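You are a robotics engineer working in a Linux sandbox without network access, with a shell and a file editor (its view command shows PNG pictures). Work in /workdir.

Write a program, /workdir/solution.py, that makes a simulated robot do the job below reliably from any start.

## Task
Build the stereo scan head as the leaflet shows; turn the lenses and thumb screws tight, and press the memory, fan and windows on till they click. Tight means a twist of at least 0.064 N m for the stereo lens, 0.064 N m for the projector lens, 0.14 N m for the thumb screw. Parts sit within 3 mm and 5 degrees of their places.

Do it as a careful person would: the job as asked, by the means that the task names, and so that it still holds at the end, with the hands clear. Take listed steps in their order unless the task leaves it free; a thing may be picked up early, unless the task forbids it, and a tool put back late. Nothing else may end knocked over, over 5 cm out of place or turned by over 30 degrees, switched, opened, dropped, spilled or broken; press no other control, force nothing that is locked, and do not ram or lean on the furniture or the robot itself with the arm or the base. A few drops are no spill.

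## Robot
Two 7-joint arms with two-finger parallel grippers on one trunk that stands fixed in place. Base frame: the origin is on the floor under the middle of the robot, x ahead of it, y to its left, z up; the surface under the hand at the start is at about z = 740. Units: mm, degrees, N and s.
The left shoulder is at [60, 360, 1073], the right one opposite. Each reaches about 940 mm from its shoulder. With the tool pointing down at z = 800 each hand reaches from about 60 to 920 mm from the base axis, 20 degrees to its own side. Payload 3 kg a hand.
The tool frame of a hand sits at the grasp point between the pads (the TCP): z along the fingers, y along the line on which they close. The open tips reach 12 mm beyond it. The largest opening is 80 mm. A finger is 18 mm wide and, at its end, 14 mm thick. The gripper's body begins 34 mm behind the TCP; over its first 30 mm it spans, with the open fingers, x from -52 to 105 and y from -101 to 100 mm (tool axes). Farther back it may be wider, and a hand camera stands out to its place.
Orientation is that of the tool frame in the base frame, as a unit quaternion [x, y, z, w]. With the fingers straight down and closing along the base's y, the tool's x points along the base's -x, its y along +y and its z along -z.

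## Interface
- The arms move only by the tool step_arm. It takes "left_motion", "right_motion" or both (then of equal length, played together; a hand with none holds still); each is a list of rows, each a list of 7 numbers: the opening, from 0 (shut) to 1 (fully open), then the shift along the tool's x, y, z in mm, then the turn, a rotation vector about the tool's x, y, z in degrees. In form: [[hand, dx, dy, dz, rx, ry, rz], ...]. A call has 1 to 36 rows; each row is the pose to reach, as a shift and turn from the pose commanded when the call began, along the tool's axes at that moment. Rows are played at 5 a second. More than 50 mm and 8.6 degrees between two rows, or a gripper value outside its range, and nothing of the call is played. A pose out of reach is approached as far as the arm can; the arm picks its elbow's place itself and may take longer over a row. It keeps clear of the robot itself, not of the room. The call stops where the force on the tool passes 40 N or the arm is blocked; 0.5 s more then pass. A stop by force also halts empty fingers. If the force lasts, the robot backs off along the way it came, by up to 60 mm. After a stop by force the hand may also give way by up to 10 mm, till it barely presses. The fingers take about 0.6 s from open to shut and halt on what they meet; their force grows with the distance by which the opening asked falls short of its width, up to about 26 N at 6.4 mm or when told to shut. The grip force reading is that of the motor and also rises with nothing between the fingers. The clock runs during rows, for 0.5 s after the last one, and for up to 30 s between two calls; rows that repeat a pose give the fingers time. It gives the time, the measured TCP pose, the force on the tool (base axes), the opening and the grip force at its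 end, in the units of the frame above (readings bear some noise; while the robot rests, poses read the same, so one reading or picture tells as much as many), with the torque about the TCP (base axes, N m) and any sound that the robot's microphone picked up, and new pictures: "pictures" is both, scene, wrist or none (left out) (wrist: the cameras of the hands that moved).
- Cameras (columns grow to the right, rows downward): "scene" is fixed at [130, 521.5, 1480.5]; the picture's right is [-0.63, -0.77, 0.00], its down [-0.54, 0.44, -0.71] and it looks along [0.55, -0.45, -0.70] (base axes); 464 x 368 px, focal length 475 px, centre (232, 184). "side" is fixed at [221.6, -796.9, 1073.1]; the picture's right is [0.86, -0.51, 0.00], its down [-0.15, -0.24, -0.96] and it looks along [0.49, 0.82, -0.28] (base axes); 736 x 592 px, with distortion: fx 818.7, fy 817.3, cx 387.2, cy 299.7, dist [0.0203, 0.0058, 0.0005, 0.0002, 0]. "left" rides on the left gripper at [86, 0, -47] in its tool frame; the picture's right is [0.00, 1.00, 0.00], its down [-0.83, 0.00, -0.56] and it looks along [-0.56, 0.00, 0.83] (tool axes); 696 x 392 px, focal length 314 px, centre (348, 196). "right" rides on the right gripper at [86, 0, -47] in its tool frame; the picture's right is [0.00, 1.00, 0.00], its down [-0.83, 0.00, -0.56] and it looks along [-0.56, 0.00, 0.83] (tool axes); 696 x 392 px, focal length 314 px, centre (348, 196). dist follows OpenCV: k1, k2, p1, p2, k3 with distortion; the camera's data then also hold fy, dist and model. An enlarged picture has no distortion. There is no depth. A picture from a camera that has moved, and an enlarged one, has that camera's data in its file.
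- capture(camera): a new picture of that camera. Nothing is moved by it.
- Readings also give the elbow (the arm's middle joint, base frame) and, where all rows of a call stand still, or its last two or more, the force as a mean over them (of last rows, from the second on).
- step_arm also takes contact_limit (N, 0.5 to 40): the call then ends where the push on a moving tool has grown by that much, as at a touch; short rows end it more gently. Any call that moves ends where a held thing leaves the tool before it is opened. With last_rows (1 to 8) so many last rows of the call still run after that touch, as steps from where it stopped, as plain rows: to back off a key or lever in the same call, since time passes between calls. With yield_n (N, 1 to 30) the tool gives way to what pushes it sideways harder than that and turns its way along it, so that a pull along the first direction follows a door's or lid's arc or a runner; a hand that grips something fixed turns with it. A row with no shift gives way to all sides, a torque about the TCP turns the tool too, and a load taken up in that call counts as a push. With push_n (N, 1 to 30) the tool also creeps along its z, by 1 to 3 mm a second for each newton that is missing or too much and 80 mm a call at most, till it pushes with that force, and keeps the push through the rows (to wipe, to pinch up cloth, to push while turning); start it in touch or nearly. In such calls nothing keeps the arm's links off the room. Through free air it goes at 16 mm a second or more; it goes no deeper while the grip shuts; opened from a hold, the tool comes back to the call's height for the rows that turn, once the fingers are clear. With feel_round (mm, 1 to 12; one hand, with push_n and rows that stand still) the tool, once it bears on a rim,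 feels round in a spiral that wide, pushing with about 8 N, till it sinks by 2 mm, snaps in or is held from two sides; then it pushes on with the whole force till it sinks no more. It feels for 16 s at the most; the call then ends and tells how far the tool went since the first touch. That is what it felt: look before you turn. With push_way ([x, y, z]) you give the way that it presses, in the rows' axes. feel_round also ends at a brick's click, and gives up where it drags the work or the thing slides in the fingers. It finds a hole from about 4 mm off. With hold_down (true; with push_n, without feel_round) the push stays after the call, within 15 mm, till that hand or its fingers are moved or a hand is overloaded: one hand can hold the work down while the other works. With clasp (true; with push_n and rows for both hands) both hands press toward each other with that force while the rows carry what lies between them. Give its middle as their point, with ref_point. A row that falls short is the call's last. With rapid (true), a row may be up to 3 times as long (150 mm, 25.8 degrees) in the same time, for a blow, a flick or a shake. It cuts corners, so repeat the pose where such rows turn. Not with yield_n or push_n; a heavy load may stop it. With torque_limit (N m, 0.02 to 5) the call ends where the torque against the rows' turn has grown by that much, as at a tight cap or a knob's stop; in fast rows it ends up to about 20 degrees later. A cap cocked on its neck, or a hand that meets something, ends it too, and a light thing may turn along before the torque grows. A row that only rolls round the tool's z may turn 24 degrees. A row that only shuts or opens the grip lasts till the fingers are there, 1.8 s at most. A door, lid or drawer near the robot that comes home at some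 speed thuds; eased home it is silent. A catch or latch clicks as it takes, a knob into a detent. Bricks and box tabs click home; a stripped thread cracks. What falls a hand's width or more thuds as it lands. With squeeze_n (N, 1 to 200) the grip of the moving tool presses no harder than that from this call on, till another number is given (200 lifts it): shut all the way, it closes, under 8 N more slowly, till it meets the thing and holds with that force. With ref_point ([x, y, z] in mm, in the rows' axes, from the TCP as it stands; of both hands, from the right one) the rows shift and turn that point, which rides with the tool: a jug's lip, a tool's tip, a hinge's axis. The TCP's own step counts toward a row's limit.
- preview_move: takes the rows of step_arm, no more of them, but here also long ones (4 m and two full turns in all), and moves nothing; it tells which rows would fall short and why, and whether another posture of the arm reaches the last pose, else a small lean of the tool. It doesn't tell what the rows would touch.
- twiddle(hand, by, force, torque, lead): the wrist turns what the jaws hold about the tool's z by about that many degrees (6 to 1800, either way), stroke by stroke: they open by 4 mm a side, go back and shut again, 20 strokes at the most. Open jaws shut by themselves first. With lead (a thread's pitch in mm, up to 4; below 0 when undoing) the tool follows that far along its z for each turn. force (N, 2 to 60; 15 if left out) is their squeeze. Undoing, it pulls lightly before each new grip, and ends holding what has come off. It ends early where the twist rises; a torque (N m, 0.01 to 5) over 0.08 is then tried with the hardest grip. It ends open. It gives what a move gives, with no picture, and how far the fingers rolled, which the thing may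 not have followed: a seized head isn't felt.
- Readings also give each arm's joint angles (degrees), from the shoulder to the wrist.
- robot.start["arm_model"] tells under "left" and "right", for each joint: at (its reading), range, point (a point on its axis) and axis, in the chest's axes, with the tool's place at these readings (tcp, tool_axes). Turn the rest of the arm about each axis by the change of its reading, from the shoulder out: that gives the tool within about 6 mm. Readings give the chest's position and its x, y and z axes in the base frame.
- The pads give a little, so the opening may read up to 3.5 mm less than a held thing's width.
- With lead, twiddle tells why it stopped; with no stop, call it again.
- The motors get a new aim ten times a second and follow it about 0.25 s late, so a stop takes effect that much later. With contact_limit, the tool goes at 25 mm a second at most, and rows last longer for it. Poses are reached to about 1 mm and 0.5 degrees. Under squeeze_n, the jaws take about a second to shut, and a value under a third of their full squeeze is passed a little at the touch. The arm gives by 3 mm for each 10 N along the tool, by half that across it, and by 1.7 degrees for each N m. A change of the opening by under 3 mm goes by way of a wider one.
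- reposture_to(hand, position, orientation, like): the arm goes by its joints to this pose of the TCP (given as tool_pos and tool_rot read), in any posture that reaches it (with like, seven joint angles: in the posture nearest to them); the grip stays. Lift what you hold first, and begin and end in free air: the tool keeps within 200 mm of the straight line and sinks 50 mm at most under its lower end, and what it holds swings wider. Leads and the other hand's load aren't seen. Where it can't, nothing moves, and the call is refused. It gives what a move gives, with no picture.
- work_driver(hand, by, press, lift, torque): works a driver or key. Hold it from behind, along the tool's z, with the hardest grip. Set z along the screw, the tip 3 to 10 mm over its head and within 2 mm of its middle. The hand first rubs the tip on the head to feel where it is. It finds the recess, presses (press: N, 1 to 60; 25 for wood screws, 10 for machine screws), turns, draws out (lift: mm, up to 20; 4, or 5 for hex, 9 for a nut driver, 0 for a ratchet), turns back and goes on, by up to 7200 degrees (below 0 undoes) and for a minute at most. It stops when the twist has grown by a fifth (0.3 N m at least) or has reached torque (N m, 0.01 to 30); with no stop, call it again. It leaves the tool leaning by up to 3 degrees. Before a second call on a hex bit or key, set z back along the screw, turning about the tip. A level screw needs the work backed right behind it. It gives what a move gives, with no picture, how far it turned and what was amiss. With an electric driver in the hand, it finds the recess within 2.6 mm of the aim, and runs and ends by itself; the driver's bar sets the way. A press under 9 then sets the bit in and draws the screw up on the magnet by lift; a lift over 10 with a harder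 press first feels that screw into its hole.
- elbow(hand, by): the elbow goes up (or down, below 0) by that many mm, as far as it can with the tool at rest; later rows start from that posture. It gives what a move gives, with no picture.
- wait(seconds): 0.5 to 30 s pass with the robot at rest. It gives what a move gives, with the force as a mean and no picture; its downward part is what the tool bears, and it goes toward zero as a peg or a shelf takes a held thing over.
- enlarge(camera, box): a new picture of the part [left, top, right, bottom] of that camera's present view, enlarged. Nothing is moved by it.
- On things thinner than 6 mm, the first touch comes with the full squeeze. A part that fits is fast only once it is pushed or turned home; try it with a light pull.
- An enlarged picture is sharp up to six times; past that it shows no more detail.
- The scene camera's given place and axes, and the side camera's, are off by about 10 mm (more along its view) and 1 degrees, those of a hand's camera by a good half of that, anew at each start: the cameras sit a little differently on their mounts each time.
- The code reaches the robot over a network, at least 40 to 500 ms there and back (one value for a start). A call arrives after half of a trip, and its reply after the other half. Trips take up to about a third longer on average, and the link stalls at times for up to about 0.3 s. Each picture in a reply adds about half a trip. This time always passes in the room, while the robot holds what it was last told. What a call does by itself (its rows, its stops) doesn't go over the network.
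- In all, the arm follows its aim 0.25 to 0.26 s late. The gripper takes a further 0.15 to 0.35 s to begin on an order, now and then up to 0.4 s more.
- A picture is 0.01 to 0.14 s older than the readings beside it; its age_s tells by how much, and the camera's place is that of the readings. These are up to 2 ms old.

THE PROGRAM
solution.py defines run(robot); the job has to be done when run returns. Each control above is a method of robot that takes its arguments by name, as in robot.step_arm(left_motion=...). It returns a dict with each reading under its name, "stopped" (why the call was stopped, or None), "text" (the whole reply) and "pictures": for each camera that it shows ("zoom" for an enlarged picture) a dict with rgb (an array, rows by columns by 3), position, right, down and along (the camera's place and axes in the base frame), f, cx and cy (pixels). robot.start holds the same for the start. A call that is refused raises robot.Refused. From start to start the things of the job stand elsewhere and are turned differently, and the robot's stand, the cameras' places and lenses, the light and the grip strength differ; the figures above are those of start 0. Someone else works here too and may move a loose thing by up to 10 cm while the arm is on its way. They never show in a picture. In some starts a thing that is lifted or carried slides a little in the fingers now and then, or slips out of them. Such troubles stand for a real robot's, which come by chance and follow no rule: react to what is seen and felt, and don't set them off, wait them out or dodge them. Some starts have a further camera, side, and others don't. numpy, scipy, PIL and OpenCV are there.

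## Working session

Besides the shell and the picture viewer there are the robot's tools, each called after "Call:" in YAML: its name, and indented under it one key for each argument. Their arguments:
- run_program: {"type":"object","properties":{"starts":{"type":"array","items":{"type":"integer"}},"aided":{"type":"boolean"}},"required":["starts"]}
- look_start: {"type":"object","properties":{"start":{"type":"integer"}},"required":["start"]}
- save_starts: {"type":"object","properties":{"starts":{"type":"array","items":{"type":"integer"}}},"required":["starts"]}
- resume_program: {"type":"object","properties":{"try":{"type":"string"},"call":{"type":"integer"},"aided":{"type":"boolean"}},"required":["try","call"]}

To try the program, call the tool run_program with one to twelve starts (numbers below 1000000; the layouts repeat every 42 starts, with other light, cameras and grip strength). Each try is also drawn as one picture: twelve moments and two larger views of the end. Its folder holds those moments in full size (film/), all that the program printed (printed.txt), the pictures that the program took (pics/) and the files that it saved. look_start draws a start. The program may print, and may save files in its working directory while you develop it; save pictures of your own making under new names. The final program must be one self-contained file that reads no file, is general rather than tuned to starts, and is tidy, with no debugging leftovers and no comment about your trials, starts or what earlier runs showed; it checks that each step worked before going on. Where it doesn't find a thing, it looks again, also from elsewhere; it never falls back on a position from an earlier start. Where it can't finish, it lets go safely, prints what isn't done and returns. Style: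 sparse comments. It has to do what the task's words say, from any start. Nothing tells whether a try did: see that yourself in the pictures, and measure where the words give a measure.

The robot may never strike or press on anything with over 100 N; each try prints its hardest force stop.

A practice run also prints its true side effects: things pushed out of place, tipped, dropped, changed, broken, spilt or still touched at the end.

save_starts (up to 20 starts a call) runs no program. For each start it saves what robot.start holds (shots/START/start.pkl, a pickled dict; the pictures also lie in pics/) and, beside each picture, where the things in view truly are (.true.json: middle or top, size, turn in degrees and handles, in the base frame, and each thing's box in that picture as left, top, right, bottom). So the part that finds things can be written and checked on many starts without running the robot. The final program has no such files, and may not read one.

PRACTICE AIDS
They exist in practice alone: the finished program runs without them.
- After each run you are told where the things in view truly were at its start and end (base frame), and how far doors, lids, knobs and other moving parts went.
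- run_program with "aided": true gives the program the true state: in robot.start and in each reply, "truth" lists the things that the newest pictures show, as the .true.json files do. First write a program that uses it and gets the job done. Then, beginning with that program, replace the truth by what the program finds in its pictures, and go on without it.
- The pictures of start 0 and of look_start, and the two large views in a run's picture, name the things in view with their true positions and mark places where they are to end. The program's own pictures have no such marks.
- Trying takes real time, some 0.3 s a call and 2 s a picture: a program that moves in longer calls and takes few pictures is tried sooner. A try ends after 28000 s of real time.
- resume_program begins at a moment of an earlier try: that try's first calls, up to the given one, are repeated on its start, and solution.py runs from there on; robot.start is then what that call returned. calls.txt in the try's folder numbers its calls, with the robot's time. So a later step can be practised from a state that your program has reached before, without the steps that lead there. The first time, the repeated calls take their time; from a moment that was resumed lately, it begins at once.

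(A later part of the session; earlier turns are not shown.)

Call:
run_program:
  starts: [100,101,102,103,104,105,106,107,108,109,110,111]

```text
start 100: the program ran to its end; ended at 2078 s after 701 calls; force stops 0; side effects: none; picture: runs/042_start100/film.png
truly, at the start (base frame, mm): scanner chassis middle [691.0, -14.0, 782.0], turned -93.0 degrees; processor board middle [682.0, 291.0, 746.0], turned -97.0 degrees; copper heat sink middle [525.0, 170.0, 750.0], turned -112.0 degrees; camera module middle [531.0, -269.0, 756.0], turned -116.0 degrees; camera module middle [589.0, -268.0, 756.0], turned -74.0 degrees; pattern projector middle [564.0, -416.0, 755.0], turned -92.0 degrees; stripe slide middle [729.0, -313.0, 748.0], turned -87.0 degrees; texture camera middle [845.0, -287.0, 768.0], turned -68.0 degrees; drying cartridge middle [711.0, -364.0, 755.0], turned -117.0 degrees; scanner cover middle [842.0, -17.0, 776.0], turned -97.0 degrees; cooling fan middle [587.0, 243.0, 746.0], turned -81.0 degrees; memory module middle [812.0, 302.0, 770.0], turned -86.0 degrees; stereo lens middle [789.0, -271.0, 757.0], turned -70.0 degrees; stereo lens middle [648.0, -327.0, 757.0], turned -55.0 degrees; projector lens middle [715.0, -264.0, 757.0], turned -81.0 degrees; thumb screw middle [806.0, 377.0, 758.0], turned -86.0 degrees
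truly, at the end (base frame, mm): scanner chassis middle [691.0, -15.0, 782.0], turned -93.0 degrees; processor board middle [695.0, 47.0, 771.0], turned -93.0 degrees; copper heat sink middle [695.0, 60.0, 779.0], turned -93.0 degrees; camera module middle [686.0, -139.0, 772.0], turned -93.0 degrees; camera module middle [698.0, 110.0, 772.0], turned -93.0 degrees; pattern projector middle [691.0, -32.0, 771.0], turned -93.0 degrees; stripe slide middle [691.0, -32.0, 787.0], turned -93.0 degrees; texture camera middle [689.0, -72.0, 784.0], turned -93.0 degrees; drying cartridge middle [687.0, -103.0, 771.0], turned -88.0 degrees; scanner cover middle [692.0, -14.0, 792.0], turned -93.0 degrees; cooling fan middle [695.0, 60.0, 791.0], turned -93.0 degrees; memory module middle [694.0, 25.0, 779.0], turned -93.0 degrees; stereo lens middle [698.0, 110.0, 801.0], turned -28.0 degrees; stereo lens middle [686.0, -139.0, 801.0], turned -28.0 degrees; projector lens middle [691.0, -32.0, 797.0], turned -67.0 degrees; thumb screw middle [700.0, 155.0, 829.0], turned -144.0 degrees

start 101: the program ran to its end; ended at 2106 s after 662 calls; force stops 0; side effects: none; picture: runs/042_start101/film.png
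truly, at the start (base frame, mm): scanner chassis middle [664.0, -10.0, 782.0], turned -85.0 degrees; processor board middle [752.0, 250.0, 746.0], turned -70.0 degrees; copper heat sink middle [563.0, 229.0, 750.0], turned -63.0 degrees; camera module middle [537.0, -228.0, 756.0], turned -72.0 degrees; camera module middle [566.0, -322.0, 756.0], turned -88.0 degrees; pattern projector middle [552.0, -384.0, 755.0], turned -59.0 degrees; stripe slide middle [666.0, -415.0, 748.0], turned -93.0 degrees; texture camera middle [847.0, -302.0, 768.0], turned -128.0 degrees; drying cartridge middle [780.0, -346.0, 755.0], turned -129.0 degrees; scanner cover middle [835.0, -67.0, 776.0], turned -96.0 degrees; cooling fan middle [569.0, 293.0, 746.0], turned -57.0 degrees; memory module middle [832.0, 219.0, 770.0], turned -87.0 degrees; stereo lens middle [539.0, -135.0, 757.0], turned -92.0 degrees; stereo lens middle [638.0, -291.0, 757.0], turned -83.0 degrees; projector lens middle [710.0, -246.0, 757.0], turned -65.0 degrees; thumb screw middle [827.0, 295.0, 758.0], turned -87.0 degrees
truly, at the end (base frame, mm): scanner chassis middle [663.0, -11.0, 782.0], turned -85.0 degrees; processor board middle [657.0, 51.0, 771.0], turned -85.0 degrees; copper heat sink middle [656.0, 64.0, 779.0], turned -85.0 degrees; camera module middle [652.0, 113.0, 772.0], turned -85.0 degrees; camera module middle [675.0, -135.0, 772.0], turned -85.0 degrees; pattern projector middle [665.0, -29.0, 771.0], turned -85.0 degrees; stripe slide middle [665.0, -29.0, 787.0], turned -84.0 degrees; texture camera middle [669.0, -69.0, 784.0], turned -85.0 degrees; drying cartridge middle [671.0, -100.0, 771.0], turned -99.0 degrees; scanner cover middle [663.0, -11.0, 792.0], turned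 -85.0 degrees; cooling fan middle [656.0, 64.0, 791.0], turned -85.0 degrees; memory module middle [659.0, 29.0, 779.0], turned -85.0 degrees; stereo lens middle [652.0, 113.0, 801.0], turned -71.0 degrees; stereo lens middle [675.0, -135.0, 801.0], turned -78.0 degrees; projector lens middle [665.0, -29.0, 797.0], turned 31.0 degrees; thumb screw middle [647.0, 158.0, 829.0], turned -132.0 degrees
Looking again, because the white window has left the fingers.

start 102: the program ran to its end; ended at 1872 s after 672 calls; force stops 0; side effects: none; picture: runs/042_start102/film.png
truly, at the start (base frame, mm): scanner chassis middle [652.0, -11.0, 782.0], turned -106.0 degrees; processor board middle [659.0, 246.0, 746.0], turned -81.0 degrees; copper heat sink middle [589.0, 226.0, 750.0], turned -64.0 degrees; camera module middle [560.0, -240.0, 756.0], turned -74.0 degrees; camera module middle [600.0, -303.0, 756.0], turned -56.0 degrees; pattern projector middle [563.0, -407.0, 755.0], turned -116.0 degrees; stripe slide middle [730.0, -322.0, 748.0], turned -96.0 degrees; texture camera middle [652.0, -335.0, 768.0], turned -53.0 degrees; drying cartridge middle [851.0, -364.0, 755.0], turned -73.0 degrees; scanner cover middle [827.0, -66.0, 776.0], turned -78.0 degrees; cooling fan middle [592.0, 284.0, 746.0], turned -83.0 degrees; memory module middle [837.0, 195.0, 770.0], turned -71.0 degrees; stereo lens middle [660.0, -268.0, 757.0], turned -93.0 degrees; stereo lens middle [530.0, -306.0, 757.0], turned -56.0 degrees; projector lens middle [709.0, -252.0, 757.0], turned -91.0 degrees; thumb screw middle [812.0, 267.0, 758.0], turned -71.0 degrees
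truly, at the end (base frame, mm): scanner chassis middle [652.0, -11.0, 782.0], turned -106.0 degrees; processor board middle [668.0, 49.0, 771.0], turned -106.0 degrees; copper heat sink middle [672.0, 61.0, 779.0], turned -105.0 degrees; camera module middle [686.0, 109.0, 772.0], turned -107.0 degrees; camera module middle [618.0, -132.0, 772.0], turned -105.0 degrees; pattern projector middle [647.0, -29.0, 771.0], turned -105.0 degrees; stripe slide middle [647.0, -29.0, 787.0], turned -102.0 degrees; texture camera middle [636.0, -67.0, 784.0], turned -106.0 degrees; drying cartridge middle [627.0, -97.0, 771.0], turned -104.0 degrees; scanner cover middle [651.0, -11.0, 792.0], turned -106.0 degrees; cooling fan middle [672.0, 61.0, 791.0], turned -105.0 degrees; memory module middle [662.0, 28.0, 779.0], turned -106.0 degrees; stereo lens middle [686.0, 109.0, 801.0], turned -65.0 degrees; stereo lens middle [618.0, -132.0, 801.0], turned -41.0 degrees; projector lens middle [647.0, -29.0, 797.0], turned -77.0 degrees; thumb screw middle [698.0, 152.0, 829.0], turned -112.0 degrees
Looking again, because the processor board is not where it was.

start 103: the program ran to its end; ended at 1839 s after 671 calls; force stops 0; side effects: none; picture: runs/042_start103/film.png
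truly, at the start (base frame, mm): scanner chassis middle [718.0, 1.0, 782.0], turned -87.0 degrees; processor board middle [672.0, 311.0, 746.0], turned -109.0 degrees; copper heat sink middle [596.0, 201.0, 750.0], turned -81.0 degrees; camera module middle [559.0, -119.0, 756.0], turned -76.0 degrees; camera module middle [676.0, -298.0, 756.0], turned -75.0 degrees; pattern projector middle [604.0, -388.0, 755.0], turned -79.0 degrees; stripe slide middle [533.0, -264.0, 748.0], turned -112.0 degrees; texture camera middle [680.0, -230.0, 768.0], turned -93.0 degrees; drying cartridge middle [626.0, -333.0, 755.0], turned -127.0 degrees; scanner cover middle [834.0, -42.0, 776.0], turned -86.0 degrees; cooling fan middle [530.0, 336.0, 746.0], turned -82.0 degrees; memory module middle [858.0, 247.0, 770.0], turned -69.0 degrees; stereo lens middle [591.0, -193.0, 757.0], turned -91.0 degrees; stereo lens middle [794.0, -326.0, 757.0], turned -111.0 degrees; projector lens middle [755.0, -230.0, 757.0], turned -92.0 degrees; thumb screw middle [830.0, 318.0, 758.0], turned -69.0 degrees
truly, at the end (base frame, mm): scanner chassis middle [719.0, 1.0, 782.0], turned -87.0 degrees; processor board middle [716.0, 63.0, 771.0], turned -87.0 degrees; copper heat sink middle [716.0, 76.0, 779.0], turned -87.0 degrees; camera module middle [713.0, 126.0, 772.0], turned -87.0 degrees; camera module middle [725.0, -124.0, 772.0], turned -87.0 degrees; pattern projector middle [720.0, -17.0, 771.0], turned -87.0 degrees; stripe slide middle [720.0, -17.0, 787.0], turned -88.0 degrees; texture camera middle [722.0, -57.0, 784.0], turned -87.0 degrees; drying cartridge middle [723.0, -88.0, 771.0], turned -109.0 degrees; scanner cover middle [719.0, 1.0, 792.0], turned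 -87.0 degrees; cooling fan middle [716.0, 76.0, 791.0], turned -87.0 degrees; memory module middle [717.0, 41.0, 779.0], turned -87.0 degrees; stereo lens middle [713.0, 126.0, 801.0], turned -87.0 degrees; stereo lens middle [725.0, -124.0, 801.0], turned -92.0 degrees; projector lens middle [720.0, -17.0, 797.0], turned -89.0 degrees; thumb screw middle [710.0, 171.0, 829.0], turned -114.0 degrees

start 104: the program ran to its end; ended at 1866 s after 671 calls; force stops 0; side effects: none; picture: runs/042_start104/film.png
truly, at the start (base frame, mm): scanner chassis middle [686.0, -10.0, 782.0], turned -92.0 degrees; processor board middle [688.0, 293.0, 746.0], turned -80.0 degrees; copper heat sink middle [564.0, 153.0, 750.0], turned -120.0 degrees; camera module middle [564.0, -234.0, 756.0], turned -100.0 degrees; camera module middle [568.0, -308.0, 756.0], turned -61.0 degrees; pattern projector middle [537.0, -407.0, 755.0], turned -109.0 degrees; stripe slide middle [759.0, -404.0, 748.0], turned -72.0 degrees; texture camera middle [832.0, -264.0, 768.0], turned -70.0 degrees; drying cartridge middle [621.0, -412.0, 755.0], turned -95.0 degrees; scanner cover middle [818.0, -28.0, 776.0], turned -100.0 degrees; cooling fan middle [531.0, 220.0, 746.0], turned -123.0 degrees; memory module middle [809.0, 223.0, 770.0], turned -96.0 degrees; stereo lens middle [696.0, -246.0, 757.0], turned -83.0 degrees; stereo lens middle [640.0, -278.0, 757.0], turned -89.0 degrees; projector lens middle [756.0, -253.0, 757.0], turned -60.0 degrees; thumb screw middle [818.0, 299.0, 758.0], turned -96.0 degrees
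truly, at the end (base frame, mm): scanner chassis middle [686.0, -10.0, 782.0], turned -92.0 degrees; processor board middle [688.0, 52.0, 771.0], turned -92.0 degrees; copper heat sink middle [688.0, 65.0, 779.0], turned -92.0 degrees; camera module middle [690.0, 115.0, 772.0], turned -91.0 degrees; camera module middle [682.0, -135.0, 772.0], turned -91.0 degrees; pattern projector middle [686.0, -28.0, 771.0], turned -92.0 degrees; stripe slide middle [686.0, -28.0, 787.0], turned -91.0 degrees; texture camera middle [684.0, -68.0, 784.0], turned -92.0 degrees; drying cartridge middle [683.0, -99.0, 771.0], turned -67.0 degrees; scanner cover middle [686.0, -10.0, 792.0], turned -92.0 degrees; cooling fan middle [688.0, 65.0, 791.0], turned -92.0 degrees; memory module middle [687.0, 30.0, 779.0], turned -92.0 degrees; stereo lens middle [690.0, 115.0, 801.0], turned -54.0 degrees; stereo lens middle [682.0, -135.0, 801.0], turned -80.0 degrees; projector lens middle [686.0, -28.0, 797.0], turned -61.0 degrees; thumb screw middle [691.0, 159.0, 829.0], turned -135.0 degrees
Looking again, because the stereo lens is not where it was.

start 105: the program ran to its end; ended at 1993 s after 691 calls; force stops 0; side effects: none; picture: runs/042_start105/film.png
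truly, at the start (base frame, mm): scanner chassis middle [662.0, -3.0, 782.0], turned -94.0 degrees; processor board middle [677.0, 308.0, 746.0], turned -113.0 degrees; copper heat sink middle [573.0, 228.0, 750.0], turned -110.0 degrees; camera module middle [514.0, -154.0, 756.0], turned -98.0 degrees; camera module middle [552.0, -323.0, 756.0], turned -65.0 degrees; pattern projector middle [580.0, -397.0, 755.0], turned -78.0 degrees; stripe slide middle [640.0, -423.0, 748.0], turned -67.0 degrees; texture camera middle [708.0, -292.0, 768.0], turned -99.0 degrees; drying cartridge middle [870.0, -339.0, 755.0], turned -120.0 degrees; scanner cover middle [816.0, 17.0, 776.0], turned -80.0 degrees; cooling fan middle [602.0, 334.0, 746.0], turned -98.0 degrees; memory module middle [842.0, 296.0, 770.0], turned -76.0 degrees; stereo lens middle [564.0, -154.0, 757.0], turned -78.0 degrees; stereo lens middle [649.0, -278.0, 757.0], turned -79.0 degrees; projector lens middle [801.0, -216.0, 757.0], turned -65.0 degrees; thumb screw middle [823.0, 369.0, 758.0], turned -76.0 degrees
truly, at the end (base frame, mm): scanner chassis middle [662.0, -3.0, 782.0], turned -93.0 degrees; processor board middle [666.0, 60.0, 771.0], turned -93.0 degrees; copper heat sink middle [667.0, 73.0, 779.0], turned -94.0 degrees; camera module middle [670.0, 122.0, 772.0], turned -93.0 degrees; camera module middle [655.0, -127.0, 772.0], turned -93.0 degrees; pattern projector middle [661.0, -20.0, 771.0], turned -93.0 degrees; stripe slide middle [662.0, -20.0, 787.0], turned -94.0 degrees; texture camera middle [658.0, -60.0, 784.0], turned -94.0 degrees; drying cartridge middle [657.0, -91.0, 771.0], turned 162.0 degrees; scanner cover middle [662.0, -2.0, 792.0], turned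 -93.0 degrees; cooling fan middle [667.0, 73.0, 791.0], turned -93.0 degrees; memory module middle [664.0, 38.0, 779.0], turned -94.0 degrees; stereo lens middle [670.0, 122.0, 801.0], turned -81.0 degrees; stereo lens middle [655.0, -127.0, 801.0], turned -50.0 degrees; projector lens middle [661.0, -20.0, 797.0], turned -52.0 degrees; thumb screw middle [672.0, 167.0, 829.0], turned -138.0 degrees
Looking again, because the camera module has left the fingers.
Looking again, because the camera module has left the fingers.

start 106: the program ran to its end; ended at 2113 s after 751 calls; force stops 0; side effects: none; picture: runs/042_start106/film.png
truly, at the start (base frame, mm): scanner chassis middle [643.0, 0.0, 782.0], turned -90.0 degrees; processor board middle [682.0, 273.0, 746.0], turned -76.0 degrees; copper heat sink middle [593.0, 249.0, 750.0], turned -115.0 degrees; camera module middle [535.0, -161.0, 756.0], turned -81.0 degrees; camera module middle [605.0, -230.0, 756.0], turned -99.0 degrees; pattern projector middle [613.0, -413.0, 755.0], turned -82.0 degrees; stripe slide middle [763.0, -307.0, 748.0], turned -64.0 degrees; texture camera middle [785.0, -183.0, 768.0], turned -95.0 degrees; drying cartridge middle [800.0, -356.0, 755.0], turned -98.0 degrees; scanner cover middle [783.0, 32.0, 776.0], turned -86.0 degrees; cooling fan middle [541.0, 319.0, 746.0], turned -92.0 degrees; memory module middle [849.0, 295.0, 770.0], turned -89.0 degrees; stereo lens middle [670.0, -260.0, 757.0], turned -109.0 degrees; stereo lens middle [536.0, -245.0, 757.0], turned -59.0 degrees; projector lens middle [800.0, -228.0, 757.0], turned -83.0 degrees; thumb screw middle [848.0, 371.0, 758.0], turned -89.0 degrees
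truly, at the end (base frame, mm): scanner chassis middle [643.0, 0.0, 782.0], turned -90.0 degrees; processor board middle [644.0, 62.0, 771.0], turned -90.0 degrees; copper heat sink middle [643.0, 75.0, 779.0], turned -90.0 degrees; camera module middle [644.0, 125.0, 772.0], turned -90.0 degrees; camera module middle [643.0, -125.0, 772.0], turned -90.0 degrees; pattern projector middle [644.0, -18.0, 771.0], turned -90.0 degrees; stripe slide middle [644.0, -18.0, 787.0], turned -89.0 degrees; texture camera middle [643.0, -58.0, 784.0], turned -90.0 degrees; drying cartridge middle [643.0, -89.0, 771.0], turned -69.0 degrees; scanner cover middle [644.0, 0.0, 792.0], turned -90.0 degrees; cooling fan middle [643.0, 75.0, 791.0], turned -91.0 degrees; memory module middle [643.0, 40.0, 779.0], turned -90.0 degrees; stereo lens middle [643.0, -125.0, 801.0], turned -94.0 degrees; stereo lens middle [644.0, 125.0, 801.0], turned -28.0 degrees; projector lens middle [644.0, -18.0, 797.0], turned -83.0 degrees; thumb screw middle [644.0, 170.0, 829.0], turned -144.0 degrees
Looking again, because the heat sink is not where it was.

start 107: the program ran to its end; ended at 1898 s after 678 calls; force stops 0; side effects: none; picture: runs/042_start107/film.png
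truly, at the start (base frame, mm): scanner chassis middle [648.0, -1.0, 782.0], turned -84.0 degrees; processor board middle [665.0, 303.0, 746.0], turned -73.0 degrees; copper heat sink middle [554.0, 213.0, 750.0], turned -78.0 degrees; camera module middle [603.0, -237.0, 756.0], turned -105.0 degrees; camera module middle [651.0, -331.0, 756.0], turned -73.0 degrees; pattern projector middle [568.0, -387.0, 755.0], turned -88.0 degrees; stripe slide middle [760.0, -380.0, 748.0], turned -95.0 degrees; texture camera middle [797.0, -347.0, 768.0], turned -93.0 degrees; drying cartridge middle [722.0, -266.0, 755.0], turned -100.0 degrees; scanner cover middle [830.0, -35.0, 776.0], turned -81.0 degrees; cooling fan middle [573.0, 326.0, 746.0], turned -65.0 degrees; memory module middle [816.0, 231.0, 770.0], turned -106.0 degrees; stereo lens middle [539.0, -161.0, 757.0], turned -95.0 degrees; stereo lens middle [659.0, -276.0, 757.0], turned -104.0 degrees; projector lens middle [812.0, -270.0, 757.0], turned -63.0 degrees; thumb screw middle [836.0, 304.0, 758.0], turned -106.0 degrees
truly, at the end (base frame, mm): scanner chassis middle [647.0, -1.0, 782.0], turned -84.0 degrees; processor board middle [640.0, 61.0, 771.0], turned -84.0 degrees; copper heat sink middle [639.0, 74.0, 779.0], turned -83.0 degrees; camera module middle [633.0, 123.0, 772.0], turned -83.0 degrees; camera module middle [661.0, -125.0, 772.0], turned -83.0 degrees; pattern projector middle [649.0, -19.0, 771.0], turned -84.0 degrees; stripe slide middle [649.0, -19.0, 787.0], turned -84.0 degrees; texture camera middle [653.0, -59.0, 784.0], turned -84.0 degrees; drying cartridge middle [657.0, -89.0, 771.0], turned -79.0 degrees; scanner cover middle [647.0, -1.0, 792.0], turned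 -84.0 degrees; cooling fan middle [639.0, 74.0, 791.0], turned -83.0 degrees; memory module middle [642.0, 39.0, 779.0], turned -84.0 degrees; stereo lens middle [633.0, 123.0, 801.0], turned -72.0 degrees; stereo lens middle [661.0, -125.0, 801.0], turned -99.0 degrees; projector lens middle [649.0, -19.0, 797.0], turned -27.0 degrees; thumb screw middle [628.0, 168.0, 829.0], turned -152.0 degrees

start 108: the program ran to its end; ended at 2428 s after 740 calls; force stops 0; side effects: none; picture: runs/042_start108/film.png
truly, at the start (base frame, mm): scanner chassis middle [647.0, -2.0, 782.0], turned -93.0 degrees; processor board middle [750.0, 215.0, 746.0], turned -98.0 degrees; copper heat sink middle [556.0, 131.0, 750.0], turned -124.0 degrees; camera module middle [608.0, -258.0, 756.0], turned -76.0 degrees; camera module middle [623.0, -363.0, 756.0], turned -111.0 degrees; pattern projector middle [657.0, -431.0, 755.0], turned -85.0 degrees; stripe slide middle [784.0, -370.0, 748.0], turned -104.0 degrees; texture camera middle [775.0, -327.0, 768.0], turned -68.0 degrees; drying cartridge middle [729.0, -314.0, 755.0], turned -127.0 degrees; scanner cover middle [818.0, -45.0, 776.0], turned -86.0 degrees; cooling fan middle [655.0, 245.0, 746.0], turned -62.0 degrees; memory module middle [819.0, 230.0, 770.0], turned -95.0 degrees; stereo lens middle [680.0, -265.0, 757.0], turned -94.0 degrees; stereo lens middle [746.0, -271.0, 757.0], turned -86.0 degrees; projector lens middle [738.0, -220.0, 757.0], turned -67.0 degrees; thumb screw middle [826.0, 305.0, 758.0], turned -95.0 degrees
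truly, at the end (base frame, mm): scanner chassis middle [646.0, -2.0, 782.0], turned -93.0 degrees; processor board middle [650.0, 59.0, 771.0], turned -93.0 degrees; copper heat sink middle [650.0, 72.0, 779.0], turned -93.0 degrees; camera module middle [653.0, 123.0, 772.0], turned -92.0 degrees; camera module middle [640.0, -127.0, 772.0], turned -92.0 degrees; pattern projector middle [646.0, -20.0, 771.0], turned -92.0 degrees; stripe slide middle [646.0, -20.0, 787.0], turned -94.0 degrees; texture camera middle [644.0, -60.0, 784.0], turned -93.0 degrees; drying cartridge middle [642.0, -91.0, 771.0], turned -84.0 degrees; scanner cover middle [646.0, -3.0, 792.0], turned -93.0 degrees; cooling fan middle [650.0, 72.0, 791.0], turned -93.0 degrees; memory module middle [649.0, 38.0, 779.0], turned -93.0 degrees; stereo lens middle [653.0, 123.0, 801.0], turned -66.0 degrees; stereo lens middle [640.0, -127.0, 801.0], turned -74.0 degrees; projector lens middle [646.0, -20.0, 797.0], turned -9.0 degrees; thumb screw middle [655.0, 167.0, 829.0], turned -146.0 degrees
Looking again, because the heat sink is not where it was.
Looking again, because the cover has left the fingers.
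Looking again, because the green window has left the fingers.

start 109: the program ran to its end; ended at 2127 s after 704 calls; force stops 0; side effects: none; picture: runs/042_start109/film.png
truly, at the start (base frame, mm): scanner chassis middle [681.0, 28.0, 782.0], turned -94.0 degrees; processor board middle [651.0, 283.0, 746.0], turned -84.0 degrees; copper heat sink middle [580.0, 193.0, 750.0], turned -111.0 degrees; camera module middle [580.0, -108.0, 756.0], turned -120.0 degrees; camera module middle [673.0, -338.0, 756.0], turned -97.0 degrees; pattern projector middle [533.0, -275.0, 755.0], turned -91.0 degrees; stripe slide middle [564.0, -414.0, 748.0], turned -89.0 degrees; texture camera middle [824.0, -305.0, 768.0], turned -70.0 degrees; drying cartridge middle [675.0, -420.0, 755.0], turned -56.0 degrees; scanner cover middle [793.0, -27.0, 776.0], turned -93.0 degrees; cooling fan middle [544.0, 257.0, 746.0], turned -109.0 degrees; memory module middle [869.0, 199.0, 770.0], turned -117.0 degrees; stereo lens middle [648.0, -215.0, 757.0], turned -81.0 degrees; stereo lens middle [675.0, -281.0, 757.0], turned -98.0 degrees; projector lens middle [747.0, -248.0, 757.0], turned -99.0 degrees; thumb screw middle [904.0, 266.0, 758.0], turned -117.0 degrees
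truly, at the end (base frame, mm): scanner chassis middle [681.0, 27.0, 782.0], turned -94.0 degrees; processor board middle [685.0, 88.0, 771.0], turned -94.0 degrees; copper heat sink middle [686.0, 101.0, 779.0], turned -93.0 degrees; camera module middle [689.0, 151.0, 772.0], turned -93.0 degrees; camera module middle [673.0, -98.0, 772.0], turned -94.0 degrees; pattern projector middle [680.0, 9.0, 771.0], turned -94.0 degrees; stripe slide middle [680.0, 9.0, 787.0], turned -94.0 degrees; texture camera middle [678.0, -31.0, 784.0], turned -94.0 degrees; drying cartridge middle [675.0, -62.0, 771.0], turned -30.0 degrees; scanner cover middle [681.0, 27.0, 792.0], turned -93.0 degrees; cooling fan middle [686.0, 101.0, 791.0], turned -93.0 degrees; memory module middle [684.0, 66.0, 779.0], turned -93.0 degrees; stereo lens middle [689.0, 151.0, 801.0], turned -65.0 degrees; stereo lens middle [673.0, -98.0, 801.0], turned -87.0 degrees; projector lens middle [680.0, 9.0, 797.0], turned -102.0 degrees; thumb screw middle [692.0, 196.0, 829.0], turned 142.0 degrees
Looking again, because the stereo lens has left the fingers.
Gripping anew, because the texture camera has slid in the fingers.

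start 110: the program ran to its end; ended at 2064 s after 710 calls; force stops 0; side effects: none; picture: runs/042_start110/film.png
truly, at the start (base frame, mm): scanner chassis middle [689.0, -15.0, 782.0], turned -83.0 degrees; processor board middle [679.0, 278.0, 746.0], turned -89.0 degrees; copper heat sink middle [567.0, 175.0, 750.0], turned -69.0 degrees; camera module middle [589.0, -135.0, 756.0], turned -64.0 degrees; camera module middle [619.0, -253.0, 756.0], turned -57.0 degrees; pattern projector middle [601.0, -427.0, 755.0], turned -120.0 degrees; stripe slide middle [785.0, -422.0, 748.0], turned -110.0 degrees; texture camera middle [667.0, -335.0, 768.0], turned -92.0 degrees; drying cartridge middle [733.0, -330.0, 755.0], turned -93.0 degrees; scanner cover middle [841.0, -17.0, 776.0], turned -92.0 degrees; cooling fan middle [558.0, 255.0, 746.0], turned -94.0 degrees; memory module middle [902.0, 274.0, 770.0], turned -58.0 degrees; stereo lens middle [690.0, -259.0, 757.0], turned -60.0 degrees; stereo lens middle [542.0, -234.0, 757.0], turned -93.0 degrees; projector lens middle [816.0, -253.0, 757.0], turned -108.0 degrees; thumb screw middle [862.0, 339.0, 758.0], turned -58.0 degrees
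truly, at the end (base frame, mm): scanner chassis middle [689.0, -15.0, 782.0], turned -83.0 degrees; processor board middle [682.0, 47.0, 771.0], turned -83.0 degrees; copper heat sink middle [681.0, 60.0, 779.0], turned -83.0 degrees; camera module middle [675.0, 109.0, 772.0], turned -84.0 degrees; camera module middle [704.0, -139.0, 772.0], turned -82.0 degrees; pattern projector middle [692.0, -33.0, 771.0], turned -83.0 degrees; stripe slide middle [692.0, -33.0, 787.0], turned -84.0 degrees; texture camera middle [697.0, -73.0, 784.0], turned -83.0 degrees; drying cartridge middle [700.0, -103.0, 771.0], turned -56.0 degrees; scanner cover middle [690.0, -15.0, 792.0], turned -83.0 degrees; cooling fan middle [681.0, 60.0, 791.0], turned -83.0 degrees; memory module middle [685.0, 25.0, 779.0], turned -83.0 degrees; stereo lens middle [675.0, 109.0, 801.0], turned -39.0 degrees; stereo lens middle [704.0, -139.0, 801.0], turned -91.0 degrees; projector lens middle [692.0, -33.0, 797.0], turned -100.0 degrees; thumb screw middle [669.0, 154.0, 829.0], turned -112.0 degrees
Looking again, because the stereo lens has left the fingers.
Looking again, because the thumb screw has left the fingers.

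start 111: the program ran to its end; ended at 1896 s after 667 calls; force stops 0; side effects: none; picture: runs/042_start111/film.png
truly, at the start (base frame, mm): scanner chassis middle [705.0, 10.0, 782.0], turned -88.0 degrees; processor board middle [692.0, 287.0, 746.0], turned -105.0 degrees; copper heat sink middle [520.0, 167.0, 750.0], turned -69.0 degrees; camera module middle [669.0, -309.0, 756.0], turned -66.0 degrees; camera module middle [522.0, -201.0, 756.0], turned -63.0 degrees; pattern projector middle [551.0, -415.0, 755.0], turned -96.0 degrees; stripe slide middle [754.0, -329.0, 748.0], turned -92.0 degrees; texture camera middle [813.0, -332.0, 768.0], turned -65.0 degrees; drying cartridge middle [857.0, -384.0, 755.0], turned -72.0 degrees; scanner cover middle [840.0, -25.0, 776.0], turned -96.0 degrees; cooling fan middle [590.0, 264.0, 746.0], turned -94.0 degrees; memory module middle [846.0, 218.0, 770.0], turned -103.0 degrees; stereo lens middle [594.0, -177.0, 757.0], turned -60.0 degrees; stereo lens middle [689.0, -246.0, 757.0], turned -121.0 degrees; projector lens middle [820.0, -249.0, 757.0], turned -99.0 degrees; thumb screw middle [863.0, 292.0, 758.0], turned -103.0 degrees
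truly, at the end (base frame, mm): scanner chassis middle [705.0, 10.0, 782.0], turned -88.0 degrees; processor board middle [703.0, 72.0, 771.0], turned -88.0 degrees; copper heat sink middle [703.0, 85.0, 779.0], turned -88.0 degrees; camera module middle [709.0, -115.0, 772.0], turned -88.0 degrees; camera module middle [702.0, 135.0, 772.0], turned -88.0 degrees; pattern projector middle [706.0, -8.0, 771.0], turned -88.0 degrees; stripe slide middle [706.0, -8.0, 787.0], turned -89.0 degrees; texture camera middle [707.0, -47.0, 784.0], turned -88.0 degrees; drying cartridge middle [708.0, -79.0, 771.0], turned -115.0 degrees; scanner cover middle [705.0, 10.0, 792.0], turned -88.0 degrees; cooling fan middle [703.0, 85.0, 791.0], turned -88.0 degrees; memory module middle [704.0, 50.0, 779.0], turned -88.0 degrees; stereo lens middle [702.0, 135.0, 801.0], turned -12.0 degrees; stereo lens middle [709.0, -115.0, 801.0], turned -119.0 degrees; projector lens middle [706.0, -8.0, 797.0], turned -112.0 degrees; thumb screw middle [710.0, -160.0, 829.0], turned -162.0 degrees
Looking again, because the stripe slide is stuck.
```

```bash
cd /workdir; cat dev/stats.py | head -40; python3 dev/stats.py 042 | cut -c1-220 | head -70
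```

```text
import sys, re, glob, collections, numpy as np
D = collections.defaultdict(lambda: collections.defaultdict(list))
for f in sorted(glob.glob('/workdir/runs/%s_start*/log.txt' % sys.argv[1])):
    name = None; first = False
    for l in open(f):
        m = re.match(r'(.*) / (.*) (final|relay|handover) (left|right) ([0-9.]+)', l)
        if m: name = m.group(2); first = True; D[name]['cost'].append(float(m.group(5)))
        m = re.match(r' *fit #.*support ([0-9.]+)', l)
        if m and first: D[name]['approach'].append(float(m.group(1))); first = False
        m = re.match(r' *in hand ([0-9.]+)', l)
        if m: D[name]['hand'].append(float(m.group(1)))
        m = re.match(r' *(sag|SLID) ([-0-9.]+) ([0-9.]+)', l)
        if m: D[name]['sag'].append(float(m.group(3)))
        m = re.match(r' *left \[.*\] ([0-9.]+) ([0-9.]+)', l)
        if m: D[name]['left'].append(float(m.group(2)))
        if 'feel_round' in l: D[name]['feel'].append(1)
for n, d in D.items():
    print('%-18s' % n, 'n=%2d' % len(d['cost']), 'cost max %.1f' % max(d['cost']), 'feel', len(d['feel']), *('%s %s' % (k, ' '.join('%.2f' % x for x in sorted(d[k])[:3])) + ' |' for k in ('approach', 'hand', 'sag', 'left')))
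processor board    n=14 cost max 11.3 feel 0 approach 0.01 0.85 0.88 | hand 0.77 0.85 0.85 | sag 0.68 0.69 0.70 | left 0.77 0.80 0.84 |
heat sink          n=14 cost max 4.3 feel 0 approach 0.01 0.01 0.86 | hand 0.82 0.83 0.89 | sag 0.80 0.85 0.86 | left 0.72 0.75 0.88 |
memory module      n=12 cost max 11.7 feel 0 approach 0.70 0.82 0.85 | hand 0.89 0.90 0.90 | sag 0.79 0.85 0.86 | left 0.57 0.85 0.90 |
fan                n=12 cost max 4.4 feel 0 approach 0.77 0.78 0.81 | hand 0.71 0.79 0.81 | sag 0.63 0.68 0.69 | left 0.76 0.82 0.82 |
pattern projector  n=12 cost max 2.5 feel 0 approach 0.83 0.84 0.84 | hand 0.72 0.78 0.78 | sag 0.76 0.77 0.78 | left 0.82 0.85 0.86 |
camera module      n=28 cost max 5.8 feel 0 approach 0.81 0.84 0.84 | hand 0.85 0.86 0.86 | sag 0.86 0.86 0.87 | left 0.84 0.84 0.87 |
stripe slide       n=23 cost max 8.4 feel 0 approach 0.83 0.83 0.85 | hand 0.81 0.82 0.83 | sag 0.82 0.82 0.82 | left 0.90 0.90 0.91 |
projector lens     n=12 cost max 3.4 feel 0 approach 0.71 0.73 0.75 | hand 0.67 0.70 0.72 | sag 0.69 0.71 0.76 | left 0.80 0.80 0.82 |
stereo lens        n=28 cost max 1.4 feel 0 approach 0.01 0.70 0.71 | hand 0.71 0.77 0.78 | sag 0.72 0.76 0.76 | left 0.76 0.78 0.79 |
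drying cartridge   n=12 cost max 3.1 feel 0 approach 0.81 0.82 0.83 | hand 0.79 0.81 0.82 | sag 0.73 0.76 0.79 | left 0.80 0.92 0.93 |
texture camera     n=14 cost max 3.4 feel 0 approach 0.82 0.83 0.84 | hand 0.89 0.89 0.90 | sag 0.58 0.72 0.88 | left 0.81 0.84 0.84 |
cover              n=23 cost max 3.4 feel 0 approach 0.68 0.70 0.71 | hand 0.79 0.82 0.83 | sag 0.81 0.82 0.82 | left 0.75 0.76 0.80 |
thumb screw        n=25 cost max 9.8 feel 0 approach 0.63 0.63 0.63 | hand 0.69 0.71 0.75 | sag 0.62 0.64 0.66 | left 0.68 0.70 0.70 |
red window         n=24 cost max 7.1 feel 0 approach 0.87 0.87 0.88 | hand 0.90 0.91 0.91 | sag 0.77 0.81 0.81 | left 0.78 0.85 0.86 |
white window       n=13 cost max 6.5 feel 0 approach 0.91 0.92 0.93 | hand 0.84 0.87 0.89 | sag 0.69 0.71 0.73 | left 0.85 0.88 0.89 |
green window       n=14 cost max 11.2 feel 0 approach 0.87 0.87 0.88 | hand 0.85 0.86 0.87 | sag 0.80 0.81 0.81 | left 0.88 0.89 0.90 |
```

View /workdir/runs/042_start110/film.png

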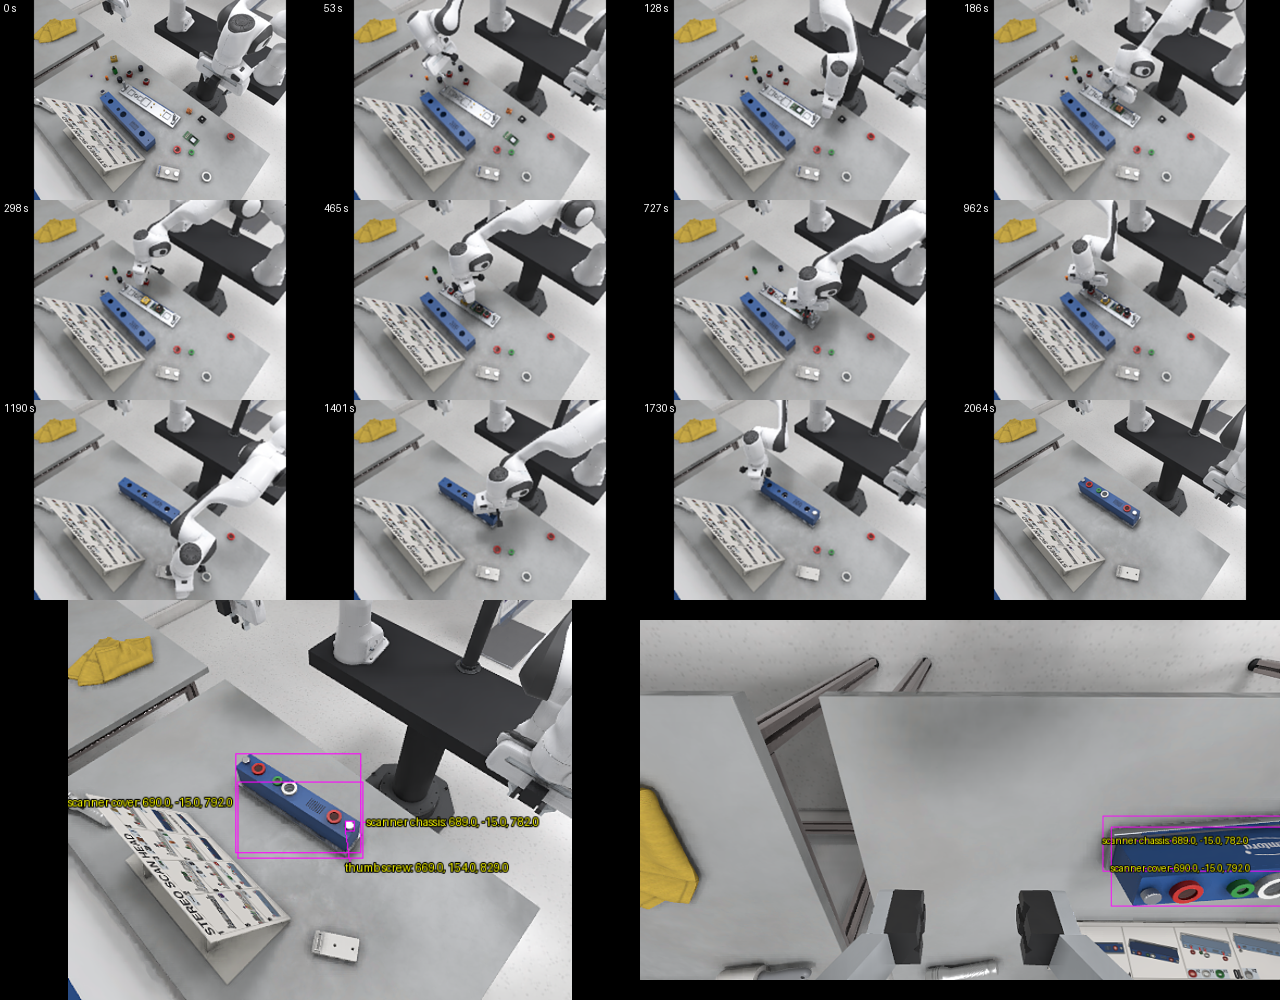

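```bash
cd /workdir && for d in runs/042_start*; do echo -n "${d#runs/042_} snaps $(grep -c 'snap' $d/log.txt) ck $(grep -c checkpoint $d/log.txt): "; grep "twiddle" $d/log.txt | grep -i "stopped" | sed -E "s/.*'torque': ([0-9.]+).*stopped[^:]*: ([^|]*).*/\1:\2/" | sed -E 's/the twist at the wrist rose//; s/to the torque asked for.*/asked/; s/.*at about ([0-9.]+) N m.*/~\1/' | tr '\n' ' '; echo; done; for s in 102 111; do sed -n '/checkpoint right camera/,/checkpoint slide/p' runs/042_start$s/log.txt | grep -v "^   #\|fit #" | cut -c1-170; done
```

```text
start100 snaps 6 ck 21: 0.2: asked 0.2: asked 0.2: asked 0.2: asked 0.2: asked 
start101 snaps 6 ck 22: 0.2: asked 0.2: asked 0.2: asked 0.2: asked 0.2: asked 
start102 snaps 6 ck 22: 0.2: asked 0.2: asked 0.2: asked 0.2: asked 0.2: asked 
start103 snaps 6 ck 21: 0.2: asked 0.2: asked 0.2: asked 0.2: asked 0.2: asked 
start104 snaps 6 ck 22: 0.2: asked 0.2: asked 0.2: asked 0.2: asked 0.2: asked 
start105 snaps 6 ck 23: 0.2: asked 0.2: asked 0.2: asked 0.2: asked 0.2: asked 
start106 snaps 6 ck 22: 0.2: asked 0.2: asked 0.2: asked 0.2: asked 0.2: asked 
start107 snaps 6 ck 21: 0.2: asked 0.2: asked 0.2: asked 0.2: asked 0.2: asked 
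start108 snaps 6 ck 25: 0.2: asked 0.2: asked 0.2: asked 0.2: asked 0.2: asked 
start109 snaps 6 ck 22: 0.2: asked 0.2: asked 0.2: asked 0.2: asked 0.2: asked 
start110 snaps 6 ck 24: 0.2: asked 0.2: asked 0.2: asked 0.2: asked 0.2: asked 
start111 snaps 6 ck 22: 0.2: asked 0.2: asked 0.2: asked 0.2: asked 0.2: asked 
== checkpoint right camera call 185
slide / stripe slide final right 7.16 [-0.68  0.39 20.24] (array([-4.33,  2.5 ,  0.  ]), 59.99999998932759) 7 14 None
slide / stripe slide final right 7.13 [-0.68  0.39 20.24] (array([-4.01,  2.98,  0.  ]), 53.34476371863153) 7 14 None
   in hand 0.89
   SLID 0.94 0.92
   level [-0.72  0.22  0.55] [ 0.1   0.14 -0.01]
   left [-1.42  0.41] 2.62 0.94
slide / stripe slide final right 8.39 [ 1.64 -0.44 20.88] (array([ 8.35, -5.51,  0.  ]), 56.58841953906092) 7 14 None
   in hand 0.89
   sag -0.02 0.82
   level [-0.57  0.58 -0.2 ] [ 0.11 -0.07  0.09]
   left [-0.05  0.4 ] 0.59 0.90
== checkpoint slide call 218
== checkpoint right camera call 168
slide / stripe slide final right 7.14 [ 1.2  -1.2  20.88] (array([ 7.07, -7.07,  0.  ]), 44.9999999976299) 7 14 None
   in hand 0.85
LOST the stripe slide is stuck
== checkpoint seek call 179
   place stripe slide 0.32 [ 754.   -328.96  742.  ]
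   sighting stripe slide 0.89 0.92 [ 754.   -328.56  739.91] 0.35 1.00
   picture s191 accepted
slide / stripe slide final right 7.08 [ 0.76 -0.2  20.24] (array([ 2.14, -4.52,  0.  ]), 25.33341259799614) 7 14 None
slide / stripe slide final right 7.30 [ 0.39 -0.68 20.24] (array([ 2.8 , -4.14,  0.  ]), 34.09769864765235) 7 14 None
   in hand 0.86
   sag -0.11 0.86
   level [-0.25  0.55 -0.1 ] [ 0.22  0.08 -0.  ]
   left [-0.75  0.74] 1.10 0.94
== checkpoint slide call 216
```

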